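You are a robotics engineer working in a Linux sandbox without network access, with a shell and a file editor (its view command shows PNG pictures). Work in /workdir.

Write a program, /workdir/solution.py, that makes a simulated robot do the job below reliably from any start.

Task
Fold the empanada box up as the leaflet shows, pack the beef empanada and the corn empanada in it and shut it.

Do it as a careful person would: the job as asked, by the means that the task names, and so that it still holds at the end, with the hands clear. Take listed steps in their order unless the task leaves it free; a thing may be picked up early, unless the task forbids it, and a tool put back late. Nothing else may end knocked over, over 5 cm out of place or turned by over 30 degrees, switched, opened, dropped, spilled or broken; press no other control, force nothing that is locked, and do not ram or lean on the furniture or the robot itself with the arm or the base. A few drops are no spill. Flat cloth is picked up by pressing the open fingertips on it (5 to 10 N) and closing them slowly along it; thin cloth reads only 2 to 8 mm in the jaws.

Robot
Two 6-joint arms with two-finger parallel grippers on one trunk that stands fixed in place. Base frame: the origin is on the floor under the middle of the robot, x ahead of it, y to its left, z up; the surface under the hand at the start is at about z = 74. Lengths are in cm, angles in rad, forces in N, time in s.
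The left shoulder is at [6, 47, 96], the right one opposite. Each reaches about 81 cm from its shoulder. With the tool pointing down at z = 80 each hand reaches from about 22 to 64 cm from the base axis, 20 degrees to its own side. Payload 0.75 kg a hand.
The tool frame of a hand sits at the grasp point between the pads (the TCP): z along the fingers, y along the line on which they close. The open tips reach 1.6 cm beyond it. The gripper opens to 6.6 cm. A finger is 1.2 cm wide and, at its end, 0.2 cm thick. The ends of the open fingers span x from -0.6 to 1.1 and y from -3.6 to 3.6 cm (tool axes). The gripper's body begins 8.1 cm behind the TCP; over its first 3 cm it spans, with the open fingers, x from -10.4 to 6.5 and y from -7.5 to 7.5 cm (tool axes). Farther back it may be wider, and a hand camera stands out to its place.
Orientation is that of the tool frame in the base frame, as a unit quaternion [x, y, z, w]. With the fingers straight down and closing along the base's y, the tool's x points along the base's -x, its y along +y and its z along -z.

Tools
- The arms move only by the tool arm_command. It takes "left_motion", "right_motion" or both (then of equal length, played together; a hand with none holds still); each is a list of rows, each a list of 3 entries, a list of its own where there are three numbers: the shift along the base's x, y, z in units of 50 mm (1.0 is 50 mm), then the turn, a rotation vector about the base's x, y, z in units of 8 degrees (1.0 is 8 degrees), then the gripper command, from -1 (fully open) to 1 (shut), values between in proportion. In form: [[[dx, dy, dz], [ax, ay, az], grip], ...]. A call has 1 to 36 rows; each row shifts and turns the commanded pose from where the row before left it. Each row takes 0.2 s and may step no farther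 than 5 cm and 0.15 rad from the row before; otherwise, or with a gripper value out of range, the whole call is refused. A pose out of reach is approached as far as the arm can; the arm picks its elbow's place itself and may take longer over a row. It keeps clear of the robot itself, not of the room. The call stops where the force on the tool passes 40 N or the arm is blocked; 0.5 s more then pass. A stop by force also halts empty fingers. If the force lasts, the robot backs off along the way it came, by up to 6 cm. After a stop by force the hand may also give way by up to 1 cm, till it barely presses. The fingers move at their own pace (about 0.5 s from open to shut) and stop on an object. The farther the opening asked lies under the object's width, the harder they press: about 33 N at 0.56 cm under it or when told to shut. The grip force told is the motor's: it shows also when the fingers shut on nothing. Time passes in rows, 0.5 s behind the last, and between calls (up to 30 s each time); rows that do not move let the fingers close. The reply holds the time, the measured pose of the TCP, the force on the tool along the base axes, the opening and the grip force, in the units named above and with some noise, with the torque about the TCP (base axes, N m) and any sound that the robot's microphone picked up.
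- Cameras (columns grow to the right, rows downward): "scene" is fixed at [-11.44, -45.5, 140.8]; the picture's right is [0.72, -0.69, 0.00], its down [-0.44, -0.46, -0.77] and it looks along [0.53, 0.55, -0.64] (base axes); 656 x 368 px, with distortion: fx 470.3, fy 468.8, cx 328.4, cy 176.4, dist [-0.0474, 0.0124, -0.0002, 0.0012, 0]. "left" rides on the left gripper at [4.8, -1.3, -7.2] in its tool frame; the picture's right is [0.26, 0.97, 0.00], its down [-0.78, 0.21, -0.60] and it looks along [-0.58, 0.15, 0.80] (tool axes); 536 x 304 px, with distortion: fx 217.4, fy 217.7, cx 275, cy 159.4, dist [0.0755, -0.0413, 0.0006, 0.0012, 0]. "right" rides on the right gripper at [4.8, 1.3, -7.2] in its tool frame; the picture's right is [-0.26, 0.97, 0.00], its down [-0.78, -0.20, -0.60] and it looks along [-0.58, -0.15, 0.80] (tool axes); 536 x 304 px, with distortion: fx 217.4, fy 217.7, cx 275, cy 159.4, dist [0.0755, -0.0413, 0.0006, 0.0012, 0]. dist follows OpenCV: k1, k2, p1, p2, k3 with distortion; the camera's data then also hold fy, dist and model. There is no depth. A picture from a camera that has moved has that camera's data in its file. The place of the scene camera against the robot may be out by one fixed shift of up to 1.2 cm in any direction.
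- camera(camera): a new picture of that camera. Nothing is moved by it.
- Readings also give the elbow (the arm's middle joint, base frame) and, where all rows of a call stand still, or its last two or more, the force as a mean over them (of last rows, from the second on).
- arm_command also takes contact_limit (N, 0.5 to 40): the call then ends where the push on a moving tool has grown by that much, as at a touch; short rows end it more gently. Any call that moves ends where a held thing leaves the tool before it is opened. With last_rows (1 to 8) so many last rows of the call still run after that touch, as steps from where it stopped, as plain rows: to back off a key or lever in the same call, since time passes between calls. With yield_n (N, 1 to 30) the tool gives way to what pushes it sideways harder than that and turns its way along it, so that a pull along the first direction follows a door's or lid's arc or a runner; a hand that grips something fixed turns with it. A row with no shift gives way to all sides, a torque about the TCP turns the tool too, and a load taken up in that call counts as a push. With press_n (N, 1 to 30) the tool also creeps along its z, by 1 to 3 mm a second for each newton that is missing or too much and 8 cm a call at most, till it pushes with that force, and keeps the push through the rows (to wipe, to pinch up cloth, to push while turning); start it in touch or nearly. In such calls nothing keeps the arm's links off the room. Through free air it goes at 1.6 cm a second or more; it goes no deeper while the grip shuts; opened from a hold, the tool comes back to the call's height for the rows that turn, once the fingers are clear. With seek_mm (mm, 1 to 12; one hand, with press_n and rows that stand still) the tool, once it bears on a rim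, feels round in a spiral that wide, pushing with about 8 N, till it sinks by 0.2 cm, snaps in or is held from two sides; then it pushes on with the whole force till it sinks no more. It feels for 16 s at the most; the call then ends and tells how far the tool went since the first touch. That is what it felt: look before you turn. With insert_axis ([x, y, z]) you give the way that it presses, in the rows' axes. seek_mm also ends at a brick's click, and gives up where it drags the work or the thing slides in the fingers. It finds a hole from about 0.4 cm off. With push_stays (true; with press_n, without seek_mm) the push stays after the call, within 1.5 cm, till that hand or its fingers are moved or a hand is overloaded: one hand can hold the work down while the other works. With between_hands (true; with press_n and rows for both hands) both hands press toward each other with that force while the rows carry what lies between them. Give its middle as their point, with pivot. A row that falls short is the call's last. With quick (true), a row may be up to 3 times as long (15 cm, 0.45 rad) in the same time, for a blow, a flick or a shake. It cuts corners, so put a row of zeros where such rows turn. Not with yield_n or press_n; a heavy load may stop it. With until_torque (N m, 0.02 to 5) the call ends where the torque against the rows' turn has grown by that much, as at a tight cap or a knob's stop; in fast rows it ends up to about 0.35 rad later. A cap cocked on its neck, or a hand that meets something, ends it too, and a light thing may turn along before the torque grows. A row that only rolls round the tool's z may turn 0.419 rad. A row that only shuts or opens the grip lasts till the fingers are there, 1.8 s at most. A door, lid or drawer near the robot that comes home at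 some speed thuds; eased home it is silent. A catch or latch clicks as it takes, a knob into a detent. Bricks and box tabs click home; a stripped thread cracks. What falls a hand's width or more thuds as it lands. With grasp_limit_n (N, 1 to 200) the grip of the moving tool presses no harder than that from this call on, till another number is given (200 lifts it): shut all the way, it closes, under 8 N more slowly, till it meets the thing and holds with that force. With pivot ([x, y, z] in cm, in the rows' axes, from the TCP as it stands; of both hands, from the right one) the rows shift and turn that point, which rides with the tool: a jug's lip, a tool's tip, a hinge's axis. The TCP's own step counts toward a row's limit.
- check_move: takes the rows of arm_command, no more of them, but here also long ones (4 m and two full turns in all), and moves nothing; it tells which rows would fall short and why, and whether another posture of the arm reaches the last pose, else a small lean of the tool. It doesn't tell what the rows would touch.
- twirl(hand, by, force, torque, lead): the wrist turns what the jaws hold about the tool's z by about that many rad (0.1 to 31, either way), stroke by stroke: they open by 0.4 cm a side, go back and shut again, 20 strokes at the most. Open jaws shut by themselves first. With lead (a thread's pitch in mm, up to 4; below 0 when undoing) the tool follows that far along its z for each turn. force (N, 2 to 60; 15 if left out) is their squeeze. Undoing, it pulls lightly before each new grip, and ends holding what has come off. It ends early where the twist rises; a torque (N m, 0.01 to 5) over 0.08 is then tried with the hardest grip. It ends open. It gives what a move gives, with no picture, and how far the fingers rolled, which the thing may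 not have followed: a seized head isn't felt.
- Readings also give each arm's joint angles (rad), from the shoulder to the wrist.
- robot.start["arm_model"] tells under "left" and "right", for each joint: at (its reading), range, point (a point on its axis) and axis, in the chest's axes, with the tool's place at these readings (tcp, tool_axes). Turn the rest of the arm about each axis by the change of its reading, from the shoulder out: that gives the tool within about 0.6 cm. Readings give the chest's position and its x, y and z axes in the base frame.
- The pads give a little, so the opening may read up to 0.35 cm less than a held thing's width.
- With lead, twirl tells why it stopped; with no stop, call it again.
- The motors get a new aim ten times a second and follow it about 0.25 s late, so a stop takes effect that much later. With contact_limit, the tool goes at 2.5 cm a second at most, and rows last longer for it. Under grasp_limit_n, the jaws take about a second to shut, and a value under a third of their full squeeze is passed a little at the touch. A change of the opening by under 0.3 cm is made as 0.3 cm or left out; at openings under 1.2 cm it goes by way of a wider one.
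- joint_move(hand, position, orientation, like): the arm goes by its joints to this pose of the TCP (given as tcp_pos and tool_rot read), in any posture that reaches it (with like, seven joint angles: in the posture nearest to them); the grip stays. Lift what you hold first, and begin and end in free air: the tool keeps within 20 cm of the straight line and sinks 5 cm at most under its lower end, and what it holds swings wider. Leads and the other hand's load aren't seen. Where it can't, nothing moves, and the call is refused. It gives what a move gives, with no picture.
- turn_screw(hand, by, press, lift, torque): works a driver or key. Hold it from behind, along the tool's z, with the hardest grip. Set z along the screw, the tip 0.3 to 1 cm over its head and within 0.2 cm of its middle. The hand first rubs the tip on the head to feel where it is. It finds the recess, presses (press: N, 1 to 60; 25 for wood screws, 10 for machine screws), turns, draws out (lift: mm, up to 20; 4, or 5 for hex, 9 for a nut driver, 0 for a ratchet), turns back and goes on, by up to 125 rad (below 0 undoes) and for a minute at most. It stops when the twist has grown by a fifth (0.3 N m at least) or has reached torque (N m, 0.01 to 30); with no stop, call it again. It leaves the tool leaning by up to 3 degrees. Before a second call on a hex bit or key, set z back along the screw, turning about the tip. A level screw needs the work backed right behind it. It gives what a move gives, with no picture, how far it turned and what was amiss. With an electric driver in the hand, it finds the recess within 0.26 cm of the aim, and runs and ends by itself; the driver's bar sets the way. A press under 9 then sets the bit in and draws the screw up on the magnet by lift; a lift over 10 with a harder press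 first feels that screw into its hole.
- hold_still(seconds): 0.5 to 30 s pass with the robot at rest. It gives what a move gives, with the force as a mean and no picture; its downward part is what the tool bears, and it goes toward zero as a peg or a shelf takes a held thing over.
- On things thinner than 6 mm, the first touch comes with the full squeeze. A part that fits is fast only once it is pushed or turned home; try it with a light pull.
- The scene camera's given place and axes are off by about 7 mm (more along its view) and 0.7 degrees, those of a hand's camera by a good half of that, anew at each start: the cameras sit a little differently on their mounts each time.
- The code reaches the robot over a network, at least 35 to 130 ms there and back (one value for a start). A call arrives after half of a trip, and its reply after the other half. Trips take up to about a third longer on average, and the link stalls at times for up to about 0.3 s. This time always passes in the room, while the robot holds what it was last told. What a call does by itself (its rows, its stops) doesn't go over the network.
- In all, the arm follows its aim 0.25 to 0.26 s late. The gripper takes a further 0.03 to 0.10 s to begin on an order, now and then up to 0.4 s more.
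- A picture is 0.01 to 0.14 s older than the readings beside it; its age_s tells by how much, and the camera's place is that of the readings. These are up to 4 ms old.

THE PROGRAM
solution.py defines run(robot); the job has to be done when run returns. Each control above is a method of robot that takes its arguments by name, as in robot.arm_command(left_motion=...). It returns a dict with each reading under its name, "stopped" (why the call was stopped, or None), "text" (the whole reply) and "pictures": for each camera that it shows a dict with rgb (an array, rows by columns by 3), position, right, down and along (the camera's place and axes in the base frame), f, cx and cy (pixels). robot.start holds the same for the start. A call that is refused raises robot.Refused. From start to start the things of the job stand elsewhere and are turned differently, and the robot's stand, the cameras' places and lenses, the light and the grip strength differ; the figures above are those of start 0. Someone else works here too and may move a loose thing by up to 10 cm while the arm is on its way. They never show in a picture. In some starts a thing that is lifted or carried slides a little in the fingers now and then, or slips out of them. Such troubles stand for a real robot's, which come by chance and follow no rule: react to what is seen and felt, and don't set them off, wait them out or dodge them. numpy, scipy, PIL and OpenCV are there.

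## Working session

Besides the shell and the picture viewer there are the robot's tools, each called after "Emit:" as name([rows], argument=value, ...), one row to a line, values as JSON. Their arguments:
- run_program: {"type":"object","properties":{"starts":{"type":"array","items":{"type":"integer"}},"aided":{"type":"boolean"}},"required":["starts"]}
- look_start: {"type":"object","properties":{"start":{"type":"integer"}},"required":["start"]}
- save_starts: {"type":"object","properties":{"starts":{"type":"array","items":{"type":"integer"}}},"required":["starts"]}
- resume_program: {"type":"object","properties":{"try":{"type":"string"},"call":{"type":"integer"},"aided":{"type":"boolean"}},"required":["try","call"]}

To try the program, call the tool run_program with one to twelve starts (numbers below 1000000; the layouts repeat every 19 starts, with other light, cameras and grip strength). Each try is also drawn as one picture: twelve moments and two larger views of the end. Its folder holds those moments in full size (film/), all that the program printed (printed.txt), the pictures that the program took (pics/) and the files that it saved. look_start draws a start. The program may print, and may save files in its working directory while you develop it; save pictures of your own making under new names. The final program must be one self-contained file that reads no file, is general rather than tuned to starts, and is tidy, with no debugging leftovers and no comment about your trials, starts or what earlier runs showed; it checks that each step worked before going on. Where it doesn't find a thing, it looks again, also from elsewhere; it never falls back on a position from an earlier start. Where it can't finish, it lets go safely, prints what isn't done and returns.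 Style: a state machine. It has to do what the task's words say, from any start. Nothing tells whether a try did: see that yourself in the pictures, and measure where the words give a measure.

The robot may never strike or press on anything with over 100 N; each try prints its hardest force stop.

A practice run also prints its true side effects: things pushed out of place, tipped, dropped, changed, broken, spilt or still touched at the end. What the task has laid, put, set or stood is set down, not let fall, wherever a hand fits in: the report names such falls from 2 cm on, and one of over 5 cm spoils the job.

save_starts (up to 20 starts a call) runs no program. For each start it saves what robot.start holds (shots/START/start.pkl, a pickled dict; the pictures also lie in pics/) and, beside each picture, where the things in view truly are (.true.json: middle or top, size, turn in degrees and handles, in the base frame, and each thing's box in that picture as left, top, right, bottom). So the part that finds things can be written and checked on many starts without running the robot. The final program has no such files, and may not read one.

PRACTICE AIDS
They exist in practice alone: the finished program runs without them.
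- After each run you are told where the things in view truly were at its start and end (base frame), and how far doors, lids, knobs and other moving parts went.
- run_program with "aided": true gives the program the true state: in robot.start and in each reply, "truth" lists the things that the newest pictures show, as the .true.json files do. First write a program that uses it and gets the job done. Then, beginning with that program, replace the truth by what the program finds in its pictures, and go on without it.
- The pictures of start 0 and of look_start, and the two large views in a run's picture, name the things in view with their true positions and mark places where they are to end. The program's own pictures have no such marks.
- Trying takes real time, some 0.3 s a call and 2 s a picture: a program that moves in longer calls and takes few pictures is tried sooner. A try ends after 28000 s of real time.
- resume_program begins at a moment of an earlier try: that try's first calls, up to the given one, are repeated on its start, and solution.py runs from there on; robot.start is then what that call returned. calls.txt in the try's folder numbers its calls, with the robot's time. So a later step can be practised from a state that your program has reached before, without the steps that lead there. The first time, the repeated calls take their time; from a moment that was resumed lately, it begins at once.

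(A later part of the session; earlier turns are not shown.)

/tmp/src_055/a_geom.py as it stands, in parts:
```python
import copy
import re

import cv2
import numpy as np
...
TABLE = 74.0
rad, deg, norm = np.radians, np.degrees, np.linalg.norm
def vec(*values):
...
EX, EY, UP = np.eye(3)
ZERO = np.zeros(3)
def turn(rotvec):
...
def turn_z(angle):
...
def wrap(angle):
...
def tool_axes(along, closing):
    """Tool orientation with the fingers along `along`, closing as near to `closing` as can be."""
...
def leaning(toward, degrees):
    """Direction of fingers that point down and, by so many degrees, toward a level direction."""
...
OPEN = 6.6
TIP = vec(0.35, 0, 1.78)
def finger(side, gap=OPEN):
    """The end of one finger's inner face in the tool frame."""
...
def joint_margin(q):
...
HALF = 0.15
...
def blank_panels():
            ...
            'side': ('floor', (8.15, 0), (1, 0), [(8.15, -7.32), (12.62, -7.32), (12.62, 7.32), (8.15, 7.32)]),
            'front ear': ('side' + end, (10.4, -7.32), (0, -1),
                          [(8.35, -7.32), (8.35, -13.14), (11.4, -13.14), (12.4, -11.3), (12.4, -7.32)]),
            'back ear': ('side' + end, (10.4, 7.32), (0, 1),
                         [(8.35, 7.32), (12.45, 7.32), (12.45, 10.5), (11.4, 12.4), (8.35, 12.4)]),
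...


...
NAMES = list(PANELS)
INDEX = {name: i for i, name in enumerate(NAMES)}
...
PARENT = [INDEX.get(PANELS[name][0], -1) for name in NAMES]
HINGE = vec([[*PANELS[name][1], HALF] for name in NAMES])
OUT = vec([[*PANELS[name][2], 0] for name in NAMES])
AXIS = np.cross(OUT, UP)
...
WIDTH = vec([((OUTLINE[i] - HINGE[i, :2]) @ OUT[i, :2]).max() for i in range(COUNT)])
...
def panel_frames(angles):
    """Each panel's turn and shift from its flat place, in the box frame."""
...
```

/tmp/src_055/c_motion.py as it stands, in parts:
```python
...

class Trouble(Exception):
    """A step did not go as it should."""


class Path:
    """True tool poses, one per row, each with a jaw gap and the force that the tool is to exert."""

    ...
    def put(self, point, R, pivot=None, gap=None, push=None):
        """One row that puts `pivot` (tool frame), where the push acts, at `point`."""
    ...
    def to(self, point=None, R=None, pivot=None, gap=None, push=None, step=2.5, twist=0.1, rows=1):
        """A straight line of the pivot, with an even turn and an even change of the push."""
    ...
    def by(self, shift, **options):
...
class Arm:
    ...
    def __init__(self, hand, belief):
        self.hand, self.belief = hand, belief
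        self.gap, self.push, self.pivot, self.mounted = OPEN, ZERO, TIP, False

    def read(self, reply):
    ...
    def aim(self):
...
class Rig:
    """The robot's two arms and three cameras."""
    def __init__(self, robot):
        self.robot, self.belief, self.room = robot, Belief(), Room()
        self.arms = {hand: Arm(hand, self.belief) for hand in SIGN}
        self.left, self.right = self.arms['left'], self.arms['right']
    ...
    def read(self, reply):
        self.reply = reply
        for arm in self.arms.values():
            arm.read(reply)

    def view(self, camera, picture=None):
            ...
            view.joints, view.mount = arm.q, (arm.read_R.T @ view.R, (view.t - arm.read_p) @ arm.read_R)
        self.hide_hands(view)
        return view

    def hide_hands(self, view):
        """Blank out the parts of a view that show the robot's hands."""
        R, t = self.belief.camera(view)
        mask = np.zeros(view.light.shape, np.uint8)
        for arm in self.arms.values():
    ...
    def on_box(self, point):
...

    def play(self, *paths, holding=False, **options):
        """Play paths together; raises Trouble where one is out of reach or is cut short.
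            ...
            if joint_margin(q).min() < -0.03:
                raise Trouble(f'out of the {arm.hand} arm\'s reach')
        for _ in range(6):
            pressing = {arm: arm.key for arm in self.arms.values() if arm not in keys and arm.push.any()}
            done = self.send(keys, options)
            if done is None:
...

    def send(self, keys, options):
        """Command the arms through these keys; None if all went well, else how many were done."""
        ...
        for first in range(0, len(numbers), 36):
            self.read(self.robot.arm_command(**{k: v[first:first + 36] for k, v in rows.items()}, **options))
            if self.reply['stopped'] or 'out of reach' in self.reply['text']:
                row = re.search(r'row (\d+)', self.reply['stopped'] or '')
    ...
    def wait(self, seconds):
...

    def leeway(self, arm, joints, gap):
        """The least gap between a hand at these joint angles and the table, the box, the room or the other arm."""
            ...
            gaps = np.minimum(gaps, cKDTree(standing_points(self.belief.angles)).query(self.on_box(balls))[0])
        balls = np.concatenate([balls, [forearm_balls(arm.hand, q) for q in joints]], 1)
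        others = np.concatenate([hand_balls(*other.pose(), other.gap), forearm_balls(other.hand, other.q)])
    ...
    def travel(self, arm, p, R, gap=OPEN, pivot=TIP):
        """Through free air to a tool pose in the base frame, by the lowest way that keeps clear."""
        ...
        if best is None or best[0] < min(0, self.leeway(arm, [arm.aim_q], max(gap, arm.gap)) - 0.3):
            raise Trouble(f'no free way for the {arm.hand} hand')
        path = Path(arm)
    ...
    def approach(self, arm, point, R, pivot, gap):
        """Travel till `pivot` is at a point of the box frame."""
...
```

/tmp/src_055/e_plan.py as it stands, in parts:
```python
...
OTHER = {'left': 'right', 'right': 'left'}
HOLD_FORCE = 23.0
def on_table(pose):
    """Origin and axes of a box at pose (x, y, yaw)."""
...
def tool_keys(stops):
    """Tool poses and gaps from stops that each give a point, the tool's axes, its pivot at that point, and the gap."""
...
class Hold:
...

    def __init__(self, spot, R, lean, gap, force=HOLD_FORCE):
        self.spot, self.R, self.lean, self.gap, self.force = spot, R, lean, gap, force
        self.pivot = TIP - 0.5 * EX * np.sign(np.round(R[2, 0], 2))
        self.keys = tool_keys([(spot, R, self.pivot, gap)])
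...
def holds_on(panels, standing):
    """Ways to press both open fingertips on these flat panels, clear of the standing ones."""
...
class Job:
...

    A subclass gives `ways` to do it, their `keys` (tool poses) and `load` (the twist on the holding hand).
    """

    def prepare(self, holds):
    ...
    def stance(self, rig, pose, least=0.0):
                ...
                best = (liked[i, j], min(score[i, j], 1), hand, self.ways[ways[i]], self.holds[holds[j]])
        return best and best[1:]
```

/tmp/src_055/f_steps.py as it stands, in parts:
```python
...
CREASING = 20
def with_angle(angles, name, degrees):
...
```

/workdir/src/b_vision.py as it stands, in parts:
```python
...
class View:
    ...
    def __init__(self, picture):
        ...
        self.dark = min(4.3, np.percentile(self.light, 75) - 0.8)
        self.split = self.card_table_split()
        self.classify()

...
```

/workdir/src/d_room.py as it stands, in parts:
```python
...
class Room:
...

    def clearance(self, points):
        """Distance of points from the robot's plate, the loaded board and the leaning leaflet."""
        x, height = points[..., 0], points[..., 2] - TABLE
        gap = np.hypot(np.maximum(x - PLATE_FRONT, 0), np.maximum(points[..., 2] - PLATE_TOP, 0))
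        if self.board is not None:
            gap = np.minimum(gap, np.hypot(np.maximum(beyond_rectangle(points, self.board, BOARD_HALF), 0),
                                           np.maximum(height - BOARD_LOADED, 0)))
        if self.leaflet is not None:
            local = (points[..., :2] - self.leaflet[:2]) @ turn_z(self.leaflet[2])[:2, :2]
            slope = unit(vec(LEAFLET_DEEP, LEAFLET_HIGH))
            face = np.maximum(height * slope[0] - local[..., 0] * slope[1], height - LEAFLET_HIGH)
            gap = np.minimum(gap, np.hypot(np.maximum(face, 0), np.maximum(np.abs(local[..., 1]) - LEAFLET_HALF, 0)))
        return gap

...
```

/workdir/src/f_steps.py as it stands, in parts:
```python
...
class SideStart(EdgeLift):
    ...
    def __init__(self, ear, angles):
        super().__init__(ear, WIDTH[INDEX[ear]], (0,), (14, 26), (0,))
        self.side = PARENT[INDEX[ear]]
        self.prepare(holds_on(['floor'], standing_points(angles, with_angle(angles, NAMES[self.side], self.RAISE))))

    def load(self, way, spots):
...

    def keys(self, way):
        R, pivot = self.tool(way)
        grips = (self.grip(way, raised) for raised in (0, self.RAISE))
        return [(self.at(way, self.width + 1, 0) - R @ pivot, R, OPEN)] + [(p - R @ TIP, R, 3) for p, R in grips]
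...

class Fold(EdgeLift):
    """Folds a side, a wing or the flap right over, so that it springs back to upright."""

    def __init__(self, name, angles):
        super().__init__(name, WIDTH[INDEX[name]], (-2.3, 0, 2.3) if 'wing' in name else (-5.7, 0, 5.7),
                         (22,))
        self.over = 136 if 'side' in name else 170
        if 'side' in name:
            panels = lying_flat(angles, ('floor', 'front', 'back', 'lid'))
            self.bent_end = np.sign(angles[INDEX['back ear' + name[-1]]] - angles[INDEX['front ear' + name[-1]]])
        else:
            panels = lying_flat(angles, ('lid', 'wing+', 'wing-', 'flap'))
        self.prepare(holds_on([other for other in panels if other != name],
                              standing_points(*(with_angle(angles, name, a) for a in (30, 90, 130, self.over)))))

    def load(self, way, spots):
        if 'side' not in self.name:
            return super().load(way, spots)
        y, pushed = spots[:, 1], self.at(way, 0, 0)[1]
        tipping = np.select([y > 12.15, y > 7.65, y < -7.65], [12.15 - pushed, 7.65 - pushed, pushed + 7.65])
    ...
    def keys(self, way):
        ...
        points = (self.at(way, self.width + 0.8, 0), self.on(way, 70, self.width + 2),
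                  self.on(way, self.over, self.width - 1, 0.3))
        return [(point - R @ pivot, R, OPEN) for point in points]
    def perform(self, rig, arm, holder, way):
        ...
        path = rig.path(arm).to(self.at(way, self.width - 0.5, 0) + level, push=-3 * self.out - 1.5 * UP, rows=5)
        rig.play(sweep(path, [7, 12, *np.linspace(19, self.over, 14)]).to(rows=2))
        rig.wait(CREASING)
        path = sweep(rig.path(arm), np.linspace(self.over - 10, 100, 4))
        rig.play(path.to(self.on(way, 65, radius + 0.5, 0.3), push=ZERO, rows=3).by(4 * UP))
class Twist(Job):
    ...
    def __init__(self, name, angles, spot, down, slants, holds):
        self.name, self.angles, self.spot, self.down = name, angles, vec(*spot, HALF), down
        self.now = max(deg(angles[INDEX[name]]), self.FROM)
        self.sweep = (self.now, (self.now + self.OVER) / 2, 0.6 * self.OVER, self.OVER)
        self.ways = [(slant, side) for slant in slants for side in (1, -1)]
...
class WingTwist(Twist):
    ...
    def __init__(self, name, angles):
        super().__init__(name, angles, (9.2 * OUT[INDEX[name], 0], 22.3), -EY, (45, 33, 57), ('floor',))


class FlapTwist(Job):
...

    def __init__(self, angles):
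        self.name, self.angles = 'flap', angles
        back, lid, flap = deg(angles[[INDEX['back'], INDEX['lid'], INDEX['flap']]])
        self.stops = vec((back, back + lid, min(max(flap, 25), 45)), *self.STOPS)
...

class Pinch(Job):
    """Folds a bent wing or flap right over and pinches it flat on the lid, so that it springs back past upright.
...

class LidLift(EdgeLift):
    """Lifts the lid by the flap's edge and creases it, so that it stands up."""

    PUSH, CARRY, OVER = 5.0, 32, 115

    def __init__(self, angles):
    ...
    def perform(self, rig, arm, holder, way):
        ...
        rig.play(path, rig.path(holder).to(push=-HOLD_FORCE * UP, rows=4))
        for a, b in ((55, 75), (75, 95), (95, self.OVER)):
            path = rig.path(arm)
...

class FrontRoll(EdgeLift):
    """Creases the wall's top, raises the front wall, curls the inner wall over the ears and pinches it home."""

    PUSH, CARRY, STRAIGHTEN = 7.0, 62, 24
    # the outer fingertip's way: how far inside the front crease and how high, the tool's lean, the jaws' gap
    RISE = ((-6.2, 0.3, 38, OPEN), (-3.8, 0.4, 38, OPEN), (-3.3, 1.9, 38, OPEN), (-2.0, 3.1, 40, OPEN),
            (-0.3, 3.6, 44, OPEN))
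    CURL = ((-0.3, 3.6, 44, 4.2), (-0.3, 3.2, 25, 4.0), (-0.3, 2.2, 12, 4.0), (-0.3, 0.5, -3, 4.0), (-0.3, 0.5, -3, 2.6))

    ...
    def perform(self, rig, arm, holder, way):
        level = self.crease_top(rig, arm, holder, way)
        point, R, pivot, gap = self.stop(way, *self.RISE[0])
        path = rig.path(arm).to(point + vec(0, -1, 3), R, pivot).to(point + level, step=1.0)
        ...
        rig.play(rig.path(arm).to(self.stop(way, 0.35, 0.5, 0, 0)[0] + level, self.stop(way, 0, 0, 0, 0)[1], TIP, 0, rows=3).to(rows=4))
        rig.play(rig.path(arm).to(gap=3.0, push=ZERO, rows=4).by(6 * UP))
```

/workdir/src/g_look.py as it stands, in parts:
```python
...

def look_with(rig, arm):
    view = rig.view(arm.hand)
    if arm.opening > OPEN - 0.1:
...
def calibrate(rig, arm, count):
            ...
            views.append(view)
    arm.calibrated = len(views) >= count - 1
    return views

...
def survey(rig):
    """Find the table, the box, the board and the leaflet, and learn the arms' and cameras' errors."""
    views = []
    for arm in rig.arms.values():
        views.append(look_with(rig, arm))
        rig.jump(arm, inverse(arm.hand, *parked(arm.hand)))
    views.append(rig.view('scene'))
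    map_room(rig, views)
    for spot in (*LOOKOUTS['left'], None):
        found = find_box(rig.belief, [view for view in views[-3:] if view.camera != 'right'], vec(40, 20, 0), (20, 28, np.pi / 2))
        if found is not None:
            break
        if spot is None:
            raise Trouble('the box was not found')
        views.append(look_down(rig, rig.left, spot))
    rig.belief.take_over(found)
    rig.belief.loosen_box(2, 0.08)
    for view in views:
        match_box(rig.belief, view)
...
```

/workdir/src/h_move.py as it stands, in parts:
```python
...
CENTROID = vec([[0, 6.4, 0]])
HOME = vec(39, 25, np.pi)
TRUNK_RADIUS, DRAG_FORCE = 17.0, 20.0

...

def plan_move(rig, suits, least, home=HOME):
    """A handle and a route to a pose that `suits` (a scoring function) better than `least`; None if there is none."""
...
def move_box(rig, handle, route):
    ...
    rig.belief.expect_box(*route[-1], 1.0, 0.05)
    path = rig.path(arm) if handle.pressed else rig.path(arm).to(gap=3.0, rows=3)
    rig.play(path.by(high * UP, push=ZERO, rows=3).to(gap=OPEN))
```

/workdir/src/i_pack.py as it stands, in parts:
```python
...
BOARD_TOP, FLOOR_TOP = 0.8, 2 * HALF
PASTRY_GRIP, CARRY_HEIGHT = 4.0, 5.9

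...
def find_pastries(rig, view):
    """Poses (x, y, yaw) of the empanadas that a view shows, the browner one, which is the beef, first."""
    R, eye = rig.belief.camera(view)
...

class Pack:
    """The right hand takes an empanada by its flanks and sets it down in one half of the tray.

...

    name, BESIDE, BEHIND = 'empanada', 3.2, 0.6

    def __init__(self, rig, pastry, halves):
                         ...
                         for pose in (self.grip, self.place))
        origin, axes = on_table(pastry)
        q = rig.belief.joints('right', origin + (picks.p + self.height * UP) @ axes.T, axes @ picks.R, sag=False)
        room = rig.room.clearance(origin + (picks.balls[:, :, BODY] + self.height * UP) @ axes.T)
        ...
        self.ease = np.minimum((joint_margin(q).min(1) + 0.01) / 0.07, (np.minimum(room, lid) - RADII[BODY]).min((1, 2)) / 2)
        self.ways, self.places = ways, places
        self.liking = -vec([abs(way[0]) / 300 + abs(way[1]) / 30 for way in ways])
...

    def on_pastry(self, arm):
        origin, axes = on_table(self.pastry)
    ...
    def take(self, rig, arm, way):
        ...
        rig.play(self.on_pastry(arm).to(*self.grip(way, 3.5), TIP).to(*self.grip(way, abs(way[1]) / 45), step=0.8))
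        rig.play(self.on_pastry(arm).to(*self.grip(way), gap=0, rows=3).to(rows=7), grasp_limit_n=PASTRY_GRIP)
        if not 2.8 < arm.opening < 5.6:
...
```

```bash
cd /workdir && python3 - <<'EOF'
def edit(f,*pairs):
    s=open(f).read()
    for a,b in pairs:
        assert s.count(a)==1,(f,s.count(a),a[:60])
        s=s.replace(a,b)
    open(f,'w').write(s)
def between(f,a,b):
    s=open(f).read(); return s[s.index(a):s.index(b) if b else None]

edit('src/a_geom.py',("import re\n","import re\nfrom collections import Counter\n"))
edit('src/b_vision.py',("        self.split = self.card_table_split()\n","        self.split, self.marks = self.card_table_split(), None\n"))
edit('src/c_motion.py',
('''class Path:
''','''class NoWay(Trouble):
    """A hand cannot get there; nothing has been moved."""


class Path:
'''),
("        self.robot, self.belief, self.room = robot, Belief(), Room()\n","        self.robot, self.belief, self.room, self.wary = robot, Belief(), Room(), True\n"),
("""        self.hide_hands(view)
        return view
""","""        self.hide_hands(view)
        if self.room.table is not None:
            R, eye = self.belief.camera(view)
            pixels = np.indices(view.light.shape)[::-1].reshape(2, -1).T
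            view.backdrop = self.room.bare_table(eye, view.rays(pixels, R)).reshape(view.light.shape)
        return view
"""),
("raise Trouble(f'out of the {arm.hand} arm\\'s reach')","raise NoWay(f'out of the {arm.hand} arm\\'s reach')"),
("raise Trouble(f'no free way for the {arm.hand} hand')","raise NoWay(f'no free way for the {arm.hand} hand')"),
(between('src/c_motion.py',"    def leeway(self","        balls = np.concatenate([balls, [forearm"),
'''    def clearance(self, points):
        """Distance of points from the table, the things on it and the standing parts of the box."""
        gaps = np.minimum(self.room.clearance(points), points[..., 2] - TABLE)
        if self.belief.has_box:
            gaps = np.minimum(gaps, cKDTree(standing_points(self.belief.angles)).query(self.on_box(points))[0])
        return gaps

    def leeway(self, arm, joints, gap):
        """The least gap between a hand at these joint angles and the things round it or the other arm."""
        other = self.arms[OTHER[arm.hand]]
        balls = vec([hand_balls(*self.belief.tool(arm.hand, q), gap) for q in joints])
        gaps = self.clearance(balls)
'''),
("        self.gap, self.push, self.pivot, self.mounted = OPEN, ZERO, TIP, False\n","        self.gap, self.push, self.pivot, self.mounted, self.view = OPEN, ZERO, TIP, False, None\n"))
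edit('src/g_look.py',
("def look_with(rig, arm):\n    view = rig.view(arm.hand)","def look_with(rig, arm, picture=None):\n    view = rig.view(arm.hand, picture)"),
("    arm.calibrated = len(views) >= count - 1\n",""),
("""    views = []
    for arm in rig.arms.values():
        views.append(look_with(rig, arm))
        rig.jump""","""    pictures = rig.robot.start['pictures']
    views = [rig.view('scene', pictures['scene'])] + [look_with(rig, arm, pictures[arm.hand]) for arm in rig.arms.values()]
    for arm in rig.arms.values():
        rig.jump"""),
("""    for spot in (*LOOKOUTS['left'], None):
        found = find_box(rig.belief, [view for view in views[-3:] if view.camera != 'right'], vec(40, 20, 0), (20, 28, np.pi / 2))
        if found is not None:
            break
        if spot is None:
            raise Trouble('the box was not found')
        views.append(look_down(rig, rig.left, spot))
    rig.belief.take_over(found)
    rig.belief.loosen_box(2, 0.08)
""","""    anywhere = vec(40, 20, 0), (20, 28, np.pi / 2)
    found = find_box(rig.belief, [view for view in views if view.camera != 'right'], *anywhere)
    for spot in LOOKOUTS['left']:
        if found is None:
            views.append(look_down(rig, rig.left, spot))
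            found = find_box(rig.belief, views[-1:], *anywhere)
    if found is None:
        raise Trouble('the box was not found')
    rig.belief.take_over(found)
"""))

# ---- jobs
edit('src/e_plan.py',
('''    A subclass gives `ways` to do it, their `keys` (tool poses) and `load` (the twist on the holding hand).
    """
''','''    A subclass gives `ways` to do it, their `keys` (tool poses) and `load` (the twist on the holding hand), and the
    `outcome`: the angles at which it leaves hinges, of which the `watched` ones are to be looked at afterwards.
    """

    home, watched = vec(39, 25, np.pi), ()
'''),
("""        return best and best[1:]
""","""        return best and best[1:]

    def run(self, rig, hand, way, hold):
        arm, holder = rig.arms[hand], rig.arms[OTHER[hand]]
        park(rig, arm)
        rig.approach(holder, hold.spot + hold.entry, hold.R, hold.pivot, hold.gap)
        check_box(rig, holder)
        rig.play(rig.path(holder).to(hold.spot + hold.entry / 5, hold.R).to(hold.spot, push=-hold.force * UP, rows=4))
        rig.approach(arm, *self.hover(way))
        check_box(rig, arm)
        self.perform(rig, arm, holder, way)
        for name, degrees in self.outcome.items():
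            rig.belief.expect_angle(name, degrees, 4)
        park(rig, arm)
        rig.play(rig.path(holder).to(push=ZERO, rows=2).by(4 * UP))
"""),
("""    def __init__(self, spot, R, lean, gap, force=HOLD_FORCE):
        self.spot, self.R, self.lean, self.gap, self.force = spot, R, lean, gap, force
""","""    force, entry = HOLD_FORCE, 3 * UP

    def __init__(self, spot, R, lean, gap):
        self.spot, self.R, self.lean, self.gap = spot, R, lean, gap
"""))

f='src/f_steps.py'
edit(f,
("""        self.side = PARENT[INDEX[ear]]
""","""        self.side = PARENT[INDEX[ear]]
        self.outcome = {NAMES[self.side]: 11, ear: 9}
"""),
(between(f,"class Fold(EdgeLift):","    def keys(self, way):\n        R, pivot = self.tool(way)\n        points = (self.at(way, self.width + 0.8"),
'''class Fold(EdgeLift):
    """Gets a finger under a side that has been started and folds it over, so that it springs back to upright."""

    OVER = 136

    def __init__(self, name, angles):
        super().__init__(name, WIDTH[INDEX[name]], (-5.7, 0, 5.7), (22,))
        self.outcome, self.watched = {name: 82}, [name]
        self.bent_end = np.sign(angles[INDEX['back ear' + name[-1]]] - angles[INDEX['front ear' + name[-1]]])
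        self.prepare(holds_on(lying_flat(angles, ('floor', 'front', 'back', 'lid')),
                              standing_points(*(with_angle(angles, name, a) for a in (30, 90, self.OVER)))))

    def load(self, way, spots):
        y, pushed = spots[:, 1], self.at(way, 0, 0)[1]
        tipping = np.select([y > 12.15, y > 7.65, y < -7.65], [12.15 - pushed, 7.65 - pushed, pushed + 7.65])
        pinning_ear = (y * self.bent_end > 1) & (y < 13)
        return np.max([0.7 * super().load(way, spots), 10 * tipping, 100 * pinning_ear], 0)

'''),
("self.on(way, self.over, self.width - 1, 0.3)","self.on(way, self.OVER, self.width - 1, 0.3)"),
("np.linspace(19, self.over, 14)","np.linspace(19, self.OVER, 14)"),
("np.linspace(self.over - 10, 100, 4)","np.linspace(self.OVER - 10, 100, 4)"),
("""        self.now = max(deg(angles[INDEX[name]]), self.FROM)
""","""        self.outcome, self.watched = {name: 0.59 * self.OVER}, [name]
        self.now = max(deg(angles[INDEX[name]]), self.FROM)
"""),
("""-EY, (45, 33, 57), ('floor',))
""","""-EY, (45, 33, 57), ('floor',))
        self.watched.append('lid')
"""),
("""    def __init__(self, angles):
        self.name, self.angles = 'flap', angles
""","""    name, outcome, watched = 'flap', {'back': 24, 'lid': 39, 'flap': 34}, ('back', 'lid')

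    def __init__(self, angles):
        self.angles = angles
"""),
(between(f,"class Pinch(Job):","class LidLift"),
'''class WingPinch(Job):
    """Folds a bent wing right over and pinches it flat on the lid, so that it springs back past upright.

    A stop tells where the fingertip behind the lid goes: how far inside the crease, how far behind the lid and how
    far up along it; then the tool's roll round the crease, the jaws' gap, and by how much the lid is raised.
    """

    ENTER = ((1.8, 1.2, 9.5, 30, OPEN, 0), (2.0, 1.0, 0, 30, OPEN, 0), (2.0, 1.0, 0, 30, OPEN, 6))
    CLOSE = ((3.0, 0.55, 0, 46, 5.9, 6), (3.0, 0.45, 0, 37, 4.9, 6), (3.0, 0.35, 0, 27, 4.1, 6),
             (3.0, 0.2, 0, 15, 3.2, 6), (3.0, 0.1, 0, 4, 2.2, 6), (3.0, 0.1, 0, 0, 0, 6))
    LEAVE = ((3.0, 0.1, 0, 0, 5.0, 0), (3.0, 0.1, 10, 0, 5.0, 0))

    def __init__(self, name, angles):
        self.name, self.angles, self.ways = name, angles, (1, -1)
        self.outcome, self.watched = {name: 102}, (name, 'lid')
        self.prepare(holds_on(['floor'], standing_points(angles, self.raised(6))))

    def raised(self, degrees):
        return with_angle(self.angles, 'lid', deg(self.angles[INDEX['lid']]) + degrees)

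    def load(self, way, spots):
        return 2 * norm(spots - self.pose(way, self.CLOSE[-1])[0], axis=1)

    def pose(self, side, stop):
        (inside, behind, higher, roll, gap, raised), i = stop, INDEX[self.name]
        R, t = (part[INDEX['lid']] for part in panel_frames(self.raised(raised)))
        point = vec(HINGE[i, 0], 21.9 + higher, -behind) - inside * OUT[i]
        gap = gap * (gap > 2)
        return R @ point + t, R @ turn(-rad(roll) * AXIS[i]) @ tool_axes(-EY, side * UP), finger(-side, gap), gap

    def hover(self, way):
        return self.pose(way, self.ENTER[0])

    def keys(self, way):
        return tool_keys(self.pose(way, stop) for stop in self.ENTER + self.CLOSE + self.LEAVE)

    def follow(self, rig, arm, way, stops):
        path = rig.path(arm)
        for start, end in zip(stops, stops[1:]):
            for stop in np.linspace(start, end, 5)[1:]:
                path.to(*self.pose(way, stop), step=1.2)
        return path

    def perform(self, rig, arm, holder, way):
        rig.play(self.follow(rig, arm, way, self.ENTER))
        rig.play(self.follow(rig, arm, way, self.ENTER[-1:] + self.CLOSE))
        rig.wait(3)
        rig.play(self.follow(rig, arm, way, self.CLOSE[-1:] + self.LEAVE))


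class Backing:
    """Shut fingers that stand against the front wall."""

    LEAN, spot, entry, gap, force = 40, vec(0, -8.0, 2.2), vec(0, -2, 3), 0, 0

    def __init__(self, roll):
        self.lean, self.R = 20 * (roll % 180 > 0), tool_axes(leaning(EY, self.LEAN), EX) @ turn_z(rad(roll))
        self.pivot = self.pose(self.R, 0, 0, self.LEAN)[2]
        self.keys = tool_keys(self.pose(self.R, *stop) for stop in ((*self.spot[1:], self.LEAN), Shut.READY, Shut.TUCKED))

    @classmethod
    def pose(cls, R, y, z, lean):
        R = turn(rad(lean - cls.LEAN) * EX) @ R
        return vec(0, y, z), R, TIP + np.sign(R[1]) * (np.abs(R[1]) > 0.2) * (0.5, 0.2, 0), 0


class Shut(Job):
    """One hand strokes the lid over from behind; the other backs the front wall and then tucks the flap in.

    The stroke begins low, so that the back wall is up before the wings pass the ears. It is made by the upper
    finger, and ends with the lower one behind the back wall. Stops are a fingertip's y and z and the tool's lean.
    """

    name, ways, home = 'shutting', (1, -1), vec(35, 9, 0)
    outcome, watched = {'back': 88, 'lid': 94, 'flap': 86}, ('lid', 'back')
    STROKE = ((23.0, 12.0, 38), (14.0, 11.0, 36), (12.0, 5.0, 33), (10.6, 4.9, 33), (8.6, 5.5, 33), (6.8, 6.0, 33),
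              (4.5, 6.2, 33), (2.4, 6.0, 33))
    GIVING, LOWER, HOME = (2.1, 6.6, 35), (1.8, 5.5, 25), (1.4, 4.7, 15)
    READY, TUCKED = (-10.8, 5.3, 24), (-6.0, 5.3, 24)

    def __init__(self):
        self.prepare([Backing(roll) for roll in (0, 180, 45, -45, 90, -90)])

    def load(self, way, spots):
        return np.zeros(len(spots))

    def behind(self, side, y, z, lean):
        return vec(0, y, z), tool_axes(leaning(-EY, lean), side * UP), finger(side, OPEN + 0.4), OPEN

    def hover(self, way):
        return self.behind(way, *self.STROKE[0])

    def keys(self, way):
        return tool_keys(self.behind(way, *stop) for stop in (*self.STROKE, self.LOWER, self.HOME))

    def perform(self, rig, arm, holder, way):
        path = rig.path(arm)
        for stop in self.STROKE[1:]:
            path.to(*self.behind(way, *stop), step=0.5)
        rig.play(path)
        ready, tucked = (Backing.pose(rig.path(holder).R, *stop) for stop in (self.READY, self.TUCKED))
        rig.play(rig.path(holder).by(-3 * EY).to(*ready, step=1.0))
        rig.play(rig.path(holder).to(*tucked, push=3 * EY, rows=14),
                 rig.path(arm).to(rows=3).to(*self.behind(way, *self.GIVING), push=-2 * EY, rows=9))
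        rig.play(rig.path(arm).to(*self.behind(way, *self.LOWER), push=-2 * EY - 4 * UP, step=0.25))
        rig.play(rig.path(holder).to(*ready, push=ZERO, step=0.4), rig.path(arm).to(push=-4 * UP, rows=3))
        rig.play(rig.path(arm).to(*self.behind(way, *self.HOME), step=0.25))
        rig.wait(CREASING)
        rig.play(rig.path(arm).by(vec(0, 2, 4.5), push=ZERO, rows=8))


'''),
("    PUSH, CARRY, OVER = 5.0, 32, 115\n","    PUSH, CARRY, OVER = 5.0, 32, 110\n    outcome, watched = {'lid': 50, 'flap': 32}, ('lid', 'back', 'flap')\n"),
(between(f,"        for a, b in ((55, 75), (75, 95)","class FrontRoll"),
'''        path = rig.path(arm)
        for degrees in np.linspace(60, self.OVER, 11):
            path.to(*self.under(way, degrees))
        rig.play(path)
        rig.wait(CREASING)
        path = rig.path(arm)
        for degrees in np.linspace(self.OVER - 5, 36, 16):
            path.to(self.on(way, degrees, 15.8, HALF))
        rig.play(path.to(rows=3).by(-6 * path.R[:, 2]))


'''),
("""    PUSH, CARRY, STRAIGHTEN = 7.0, 62, 24
""","""    PUSH, CARRY, STRAIGHTEN = 7.0, 62, 24
    LATCHED = {'front': 89, 'top': 82, 'inner': 97, 'side+': 89, 'side-': 89, 'front ear+': 90, 'front ear-': 90}
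    SPRUNG = {'front': 48, 'top': 55, 'inner': 55}
    watched = ('front', 'top', 'inner')
"""),
("""        rig.play(rig.path(arm).to(gap=3.0, push=ZERO, rows=4).by(6 * UP))
""","""        rig.play(rig.path(arm).to(gap=3.0, push=ZERO, rows=4).by(6 * UP))
        self.outcome = self.LATCHED if rig.clicks > clicks else self.SPRUNG
"""),
("""        level = self.crease_top(rig, arm, holder, way)
""","""        level, clicks = self.crease_top(rig, arm, holder, way), rig.clicks
"""))
edit('src/c_motion.py',
("Belief(), Room(), True\n","Belief(), Room(), True\n        self.clicks = 0\n"),
("""        self.reply = reply
""","""        self.reply = reply
        self.clicks += sum(line.count('click') for line in reply['text'].splitlines() if 'heard' in line)
"""))
edit('src/h_move.py',("HOME = vec(39, 25, np.pi)\n",""),("least, home=HOME):","least, home):"))

f='src/i_pack.py'
edit(f,("PASTRY_GRIP, CARRY_HEIGHT = 4.0, 5.9","PASTRY_GRIP, CARRY_HEIGHT = 4.0, 6.6"),
("class Pack:\n","""def well_packed(rig, pose):
    \"\"\"Whether an empanada lies in the tray clear of where the wings and the flap come down.\"\"\"
    x, y, _ = rig.on_box(placed(pose, vec([[4.5, 0, 0], [-4.5, 0, 0], [0, 2.1, 0], [0, -2.1, 0]]))).T
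    return np.abs(x).max() < 6.8 and y.min() > -5.8 and y.max() < 7.2


class Pack:
"""),
("    name, BESIDE, BEHIND = 'empanada', 3.2, 0.6\n","    name, home, watched = 'empanada', Shut.home, None\n    BESIDE, BEHIND = 3.2, 0.6\n"),
(between(f,"        origin, axes = on_table(pastry)\n        q =","        self.ways, self.places"),
'''        origin, axes = self.frame()
        q = rig.belief.joints('right', origin + picks.p @ axes.T, axes @ picks.R, sag=False)
        balls, card = origin + picks.balls @ axes.T, cKDTree(standing_points(rig.belief.angles))
        body = np.minimum(rig.clearance(balls[:, :, BODY]), card.query(places.balls[:, :, BODY])[0]) - RADII[BODY]
        fingers = card.query(rig.on_box(balls))[0] - RADII
        self.ease = np.min([(joint_margin(q).min(1) + 0.01) / 0.07, body.min((1, 2)) / 2, fingers.min((1, 2)) + 0.7], 0)
'''),
(between(f,"    def on_pastry(self, arm):",None),
'''    def frame(self):
        origin, axes = on_table(self.pastry)
        return origin + self.height * UP, axes

    def take(self, rig, arm, way):
        """Look at the empanada from just above, and grip it gently."""
        (origin, axes), (point, R) = self.frame(), self.grip(way)
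        rig.travel(arm, origin + axes @ (point - R @ (TIP + vec(-2, 0, 9))), axes @ R)
        seen = [pose for pose in find_pastries(rig, rig.view(arm.hand)) if norm((pose - self.pastry)[:2]) < 3]
        if not seen or abs(wrap(2 * (seen[0][2] - self.pastry[2]))) > 0.8:
            raise Moved('the empanada is not where it was')
        self.pastry = vec(*seen[0][:2], self.pastry[2] + wrap(2 * (seen[0][2] - self.pastry[2])) / 2)
        path = Path(arm, *self.frame()).to(*self.grip(way, 5), TIP)
        rig.play(path.to(*self.grip(way, abs(way[1]) / 45), step=0.8))
        rig.play(Path(arm, *self.frame()).to(*self.grip(way), gap=0, rows=3).to(rows=7), grasp_limit_n=PASTRY_GRIP)
        self.check_hold(arm)
        rig.play(Path(arm, *self.frame()).to(*self.grip(way, CARRY_HEIGHT - self.height), step=0.8), holding=True)

    @staticmethod
    def check_hold(arm):
        if not 2.5 < arm.opening < 5.8:
            raise Trouble('the empanada is not in the fingers')

    def swing(self, rig, arm, way, frame, point, R):
        """Carry the empanada to a pose in a frame, its underside all the way just higher than the walls."""
        goal = rig.belief.joints(arm.hand, frame[0] + frame[1] @ (point - R @ TIP), frame[1] @ R)
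        point, R = self.grip(way)
        underside, path = (ring(PASTRY_HALF, 2) - point) @ R + TIP, Path(arm)
        for q in np.linspace(arm.aim_q, goal, 3 + int(np.abs((goal - arm.aim_q) * [28, 28, 22, 12, 12, 10]).max()))[1:]:
            p, R = rig.belief.tool(arm.hand, q)
            path.put(p + R @ TIP + (TABLE + CARRY_HEIGHT - (p + underside @ R.T)[:, 2].min()) * UP, R)
        rig.play(path.to(rows=2), holding=True)
        self.check_hold(arm)

    def set_down(self, rig, arm, way, frame, pose):
        path = Path(arm, *frame).to(*pose(way, 6)).to(*pose(way, 0.8), step=0.8)
        rig.play(path.to(*pose(way, -0.1), step=0.3).to(rows=2), holding=True)
        rig.play(Path(arm).to(gap=min(arm.opening + 1.2, OPEN), rows=4))
        rig.play(Path(arm, *frame).to(*pose(way, 7), step=1.0).to(gap=OPEN))

    def run(self, rig, hand, way, hold):
        arm = rig.arms[hand]
        park(rig, rig.arms[OTHER[hand]])
        self.take(rig, arm, way)
        try:
            self.swing(rig, arm, way, on_table(rig.belief.pose), *self.place(way, CARRY_HEIGHT - FLOOR_TOP))
            check_box(rig, arm)
        except Trouble:
            self.check_hold(arm)
            self.swing(rig, arm, way, self.frame(), *self.grip(way, CARRY_HEIGHT - self.height))
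            self.set_down(rig, arm, way, self.frame(), self.grip)
            raise
        self.set_down(rig, arm, way, on_table(rig.belief.pose), self.place)
'''))
edit('src/c_motion.py',
("""            self.read(self.robot.arm_command(**{k: v[first:first + 36] for k, v in rows.items()}, **options))
""","""            motions = {name: motion[first:first + 36] for name, motion in rows.items()}
            self.read(self.robot.arm_command(**motions, grasp_limit_n=self.squeeze))
"""),
("        self.clicks = 0\n","        self.clicks, self.squeeze = 0, FULL_SQUEEZE\n"),
("holding=False, **options):","holding=False):"),("done = self.send(keys, options)","done = self.send(keys)"),("def send(self, keys, options):","def send(self, keys):"),
("class Trouble(Exception):","FULL_SQUEEZE = 200\n\n\nclass Trouble(Exception):"))
edit('src/i_pack.py',(".to(rows=7), grasp_limit_n=PASTRY_GRIP)",".to(rows=7))"),
("        rig.play(Path(arm, *self.frame()).to(*self.grip(way), gap=0","        rig.squeeze = PASTRY_GRIP\n        rig.play(Path(arm, *self.frame()).to(*self.grip(way), gap=0"),
("""step=1.0).to(gap=OPEN))
""","""step=1.0).to(gap=OPEN))
        rig.squeeze = FULL_SQUEEZE
"""))
EOF
cat > src/j_main.py <<'EOF'


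# ---------------------------------------------------------------- the job, state by state

class GiveUp(Exception):
    """A step has failed too often."""


def let_go(rig):
    """Take the load off both hands, open them, and draw them back out of the box."""
    for arm in sorted(rig.arms.values(), key=lambda arm: arm.push[2], reverse=True):
        gap = min(max(arm.gap, arm.opening + 2.0), OPEN) if arm.opening > 0.08 else arm.gap
        for way in (-arm.aim()[1][:, 2], UP) if norm(arm.aim()[0] - PARKED[arm.hand]) > 3 else ():
            try:
                rig.play(Path(arm).to(gap=gap, push=ZERO, rows=3).by(6 * way, step=1.0))
                break
            except Trouble:
                continue
    rig.squeeze = FULL_SQUEEZE
    for _ in range(2):
        for arm in rig.arms.values():
            try:
                park(rig, arm)
            except Trouble:
                continue


class Packer:
    """The state machine. Each state does one piece of work, or finds that none is left, and names the next state."""

    LEFT_UNDONE = {'survey': 'find the box', 'sides': 'fold up the sides', 'ears': 'fold in the ears',
                   'front': 'lock the front wall', 'lid': 'lift the lid', 'wings': 'fold the wings',
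                   'flap': 'fold the flap and raise the back wall', 'pack': 'pack the empanadas', 'shut': 'shut the box'}
    MOST_TRIES, MOST_TROUBLES, GOOD_ENOUGH = 5, 8, 0.55

    def __init__(self, robot):
        self.rig = Rig(robot)
        self.tries, self.troubles, self.started = Counter(), Counter(), set()
        self.doubtful, self.packed = None, []

    def run(self):
        state = 'survey'
        while state != 'done':
            try:
                self.look_again()
                state = getattr(self, state)()
            except (Trouble, GiveUp, self.rig.robot.Refused) as trouble:
                print(f'{state}: {trouble}')
                let_go(self.rig)
                self.troubles[state] += 1
                if isinstance(trouble, GiveUp) or self.troubles[state] >= self.MOST_TROUBLES:
                    states = list(self.LEFT_UNDONE)
                    print('Not done:', ', '.join(self.LEFT_UNDONE[name] for name in states[states.index(state):]))
                    return
                self.doubtful = (self.doubtful or []) if state != 'survey' else None
                self.rig.wary = not isinstance(trouble, Moved)
        park(self.rig, *self.rig.arms.values())
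        print('The box is folded, packed and shut.')

    def look_again(self):
        """Look at the box, if anything has happened to it since the last look."""
        if self.doubtful is not None:
            before = self.rig.belief.pose
            inspect(self.rig, self.doubtful)
            self.rig.wary |= norm(self.rig.belief.pose - before) > 1.5
            self.doubtful = None

    def short_of(self, name, degrees):
        """Whether a hinge is still short of an angle; a little less will do after each try."""
        return self.rig.belief.angle(name) < degrees - 3 * self.tries[name]

    def choose(self, jobs, also=None):
        """The job that is easiest now, with its stance; first moves the box if none is easy enough."""
        rig = self.rig

        def best(pose, least=0.0):
            options = [(*stance, job) for job in jobs for stance in [job.stance(rig, pose, least)] if stance]
            return max(options, key=lambda option: option[0], default=(0,))

        def suits(pose, least):
            score = best(pose, least)[0]
            return min(score, 0.5 + 0.5 * (also.stance(rig, pose) or (0,))[0]) if score and also else score

        for _ in range(3):
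            score = best(rig.belief.pose)[0]
            move = score < self.GOOD_ENOUGH and plan_move(rig, suits, score + 0.15 * (score > 0), jobs[0].home)
            if not move:
                break
            self.doubtful = []
            move_box(rig, *move)
            self.look_again()
        score, *stance = best(rig.belief.pose)
        if not score:
            raise Trouble(f'the hands cannot get at the {jobs[0].name}')
        return stance

    def do(self, *jobs, also=None):
        *stance, job = self.choose(jobs, also)
        if self.tries[job.name] >= self.MOST_TRIES:
            raise GiveUp(f'the {job.name} does not come right')
        self.doubtful = job.watched
        job.run(self.rig, *stance)
        self.tries[job.name] += 1
        self.rig.wary = True
        self.look_again()
        return job

    def survey(self):
        survey(self.rig)
        return 'sides'

    def sides(self):
        angles, jobs = self.rig.belief.angles, []
        for end in '+-':
            if end in self.started and self.short_of('side' + end, 77):
                jobs.append(Fold('side' + end, angles))
        if not jobs:
            jobs = [SideStart(ear + end, angles) for end in '+-' if end not in self.started
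                    for ear in ('back ear', 'front ear')]
        if not jobs:
            self.tries -= Counter({name: self.MOST_TRIES for name in NAMES if 'ear' in name})
            return 'ears'
        job = self.do(*jobs)
        if isinstance(job, SideStart):
            self.started.add(job.name[-1])
        elif self.rig.belief.angle(job.name) < 20:
            self.started.remove(job.name[-1])
        return 'sides'

    def ears(self):
        jobs = [Ear(ear + end, self.rig.belief.angles) for ear, least in (('front ear', 62), ('back ear', 81))
                for end in '+-' if self.short_of(ear + end, least)]
        if not jobs:
            return 'front'
        self.do(*jobs)
        return 'ears'

    def front(self):
        self.do(FrontRoll(self.rig.belief.angles))
        latched = self.rig.belief.angle('front') > 78 and self.rig.belief.angle('inner') > 80
        return 'lid' if latched else 'front'

    def lid(self):
        if self.rig.belief.angle('back') + self.rig.belief.angle('lid') > 30:
            return 'wings'
        self.do(LidLift(self.rig.belief.angles))
        return 'lid'

    def wings(self):
        jobs = [(WingTwist if self.rig.belief.angle(name) < 55 else WingPinch)(name, self.rig.belief.angles)
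                for name in ('wing+', 'wing-') if self.short_of(name, 96)]
        if not jobs:
            return 'flap'
        self.do(*jobs)
        return 'wings'

    def flap(self):
        self.do(FlapTwist(self.rig.belief.angles))
        return 'pack' if self.rig.belief.angle('back') + self.rig.belief.angle('lid') > 50 else 'flap'

    def loose_pastry(self):
        """An empanada that is not in the tray yet."""
        rig = self.rig
        board = [] if rig.room.board is None else [rig.room.board]
        for spot in (*board, *LOOKOUTS['right'], rig.belief.pose - (0, 12, 0)):
            view = look_down(rig, rig.right, spot)
            if board:
                pose, score = locate_board(rig.belief, [view], board[0], (12, 12, 0.5))
                rig.room.board = pose if score > 0.55 else rig.room.board
            for pose in find_pastries(rig, view):
                if not in_tray(rig, pose):
                    return pose
        raise Trouble('no empanada was found')

    def pack(self):
        rig = self.rig
        if self.tries['empanada'] or self.troubles['pack']:
            view = look_down(rig, rig.right, rig.belief.pose)
            self.packed = [pose for pose in find_pastries(rig, view) if in_tray(rig, pose)]
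        good = [pose for pose in self.packed if well_packed(rig, pose)]
        if len(good) == 2:
            return 'shut'
        askew = [pose for pose in self.packed if not well_packed(rig, pose)]
        pastry = askew[0] if askew else self.loose_pastry()
        taken = [np.sign(rig.on_box(vec(*pose[:2], TABLE))[0]) for pose in good + askew[1:]]
        job = Pack(rig, pastry, [half for half in (1, -1) if half not in taken])
        if askew and not job.stance(rig, rig.belief.pose):
            if len(self.packed) == 2:
                return 'shut'
            job = Pack(rig, self.loose_pastry(), [-np.sign(rig.on_box(vec(*pastry[:2], TABLE))[0])])
        self.do(job, also=Shut())
        return 'pack'

    def shut(self):
        self.do(Shut())
        back, lid = self.rig.belief.angle('back'), self.rig.belief.angle('lid')
        return 'done' if back > 76 and back + lid > 173 else 'shut'


def run(robot):
    Packer(robot).run()
EOF
```

```text
(no output)
```

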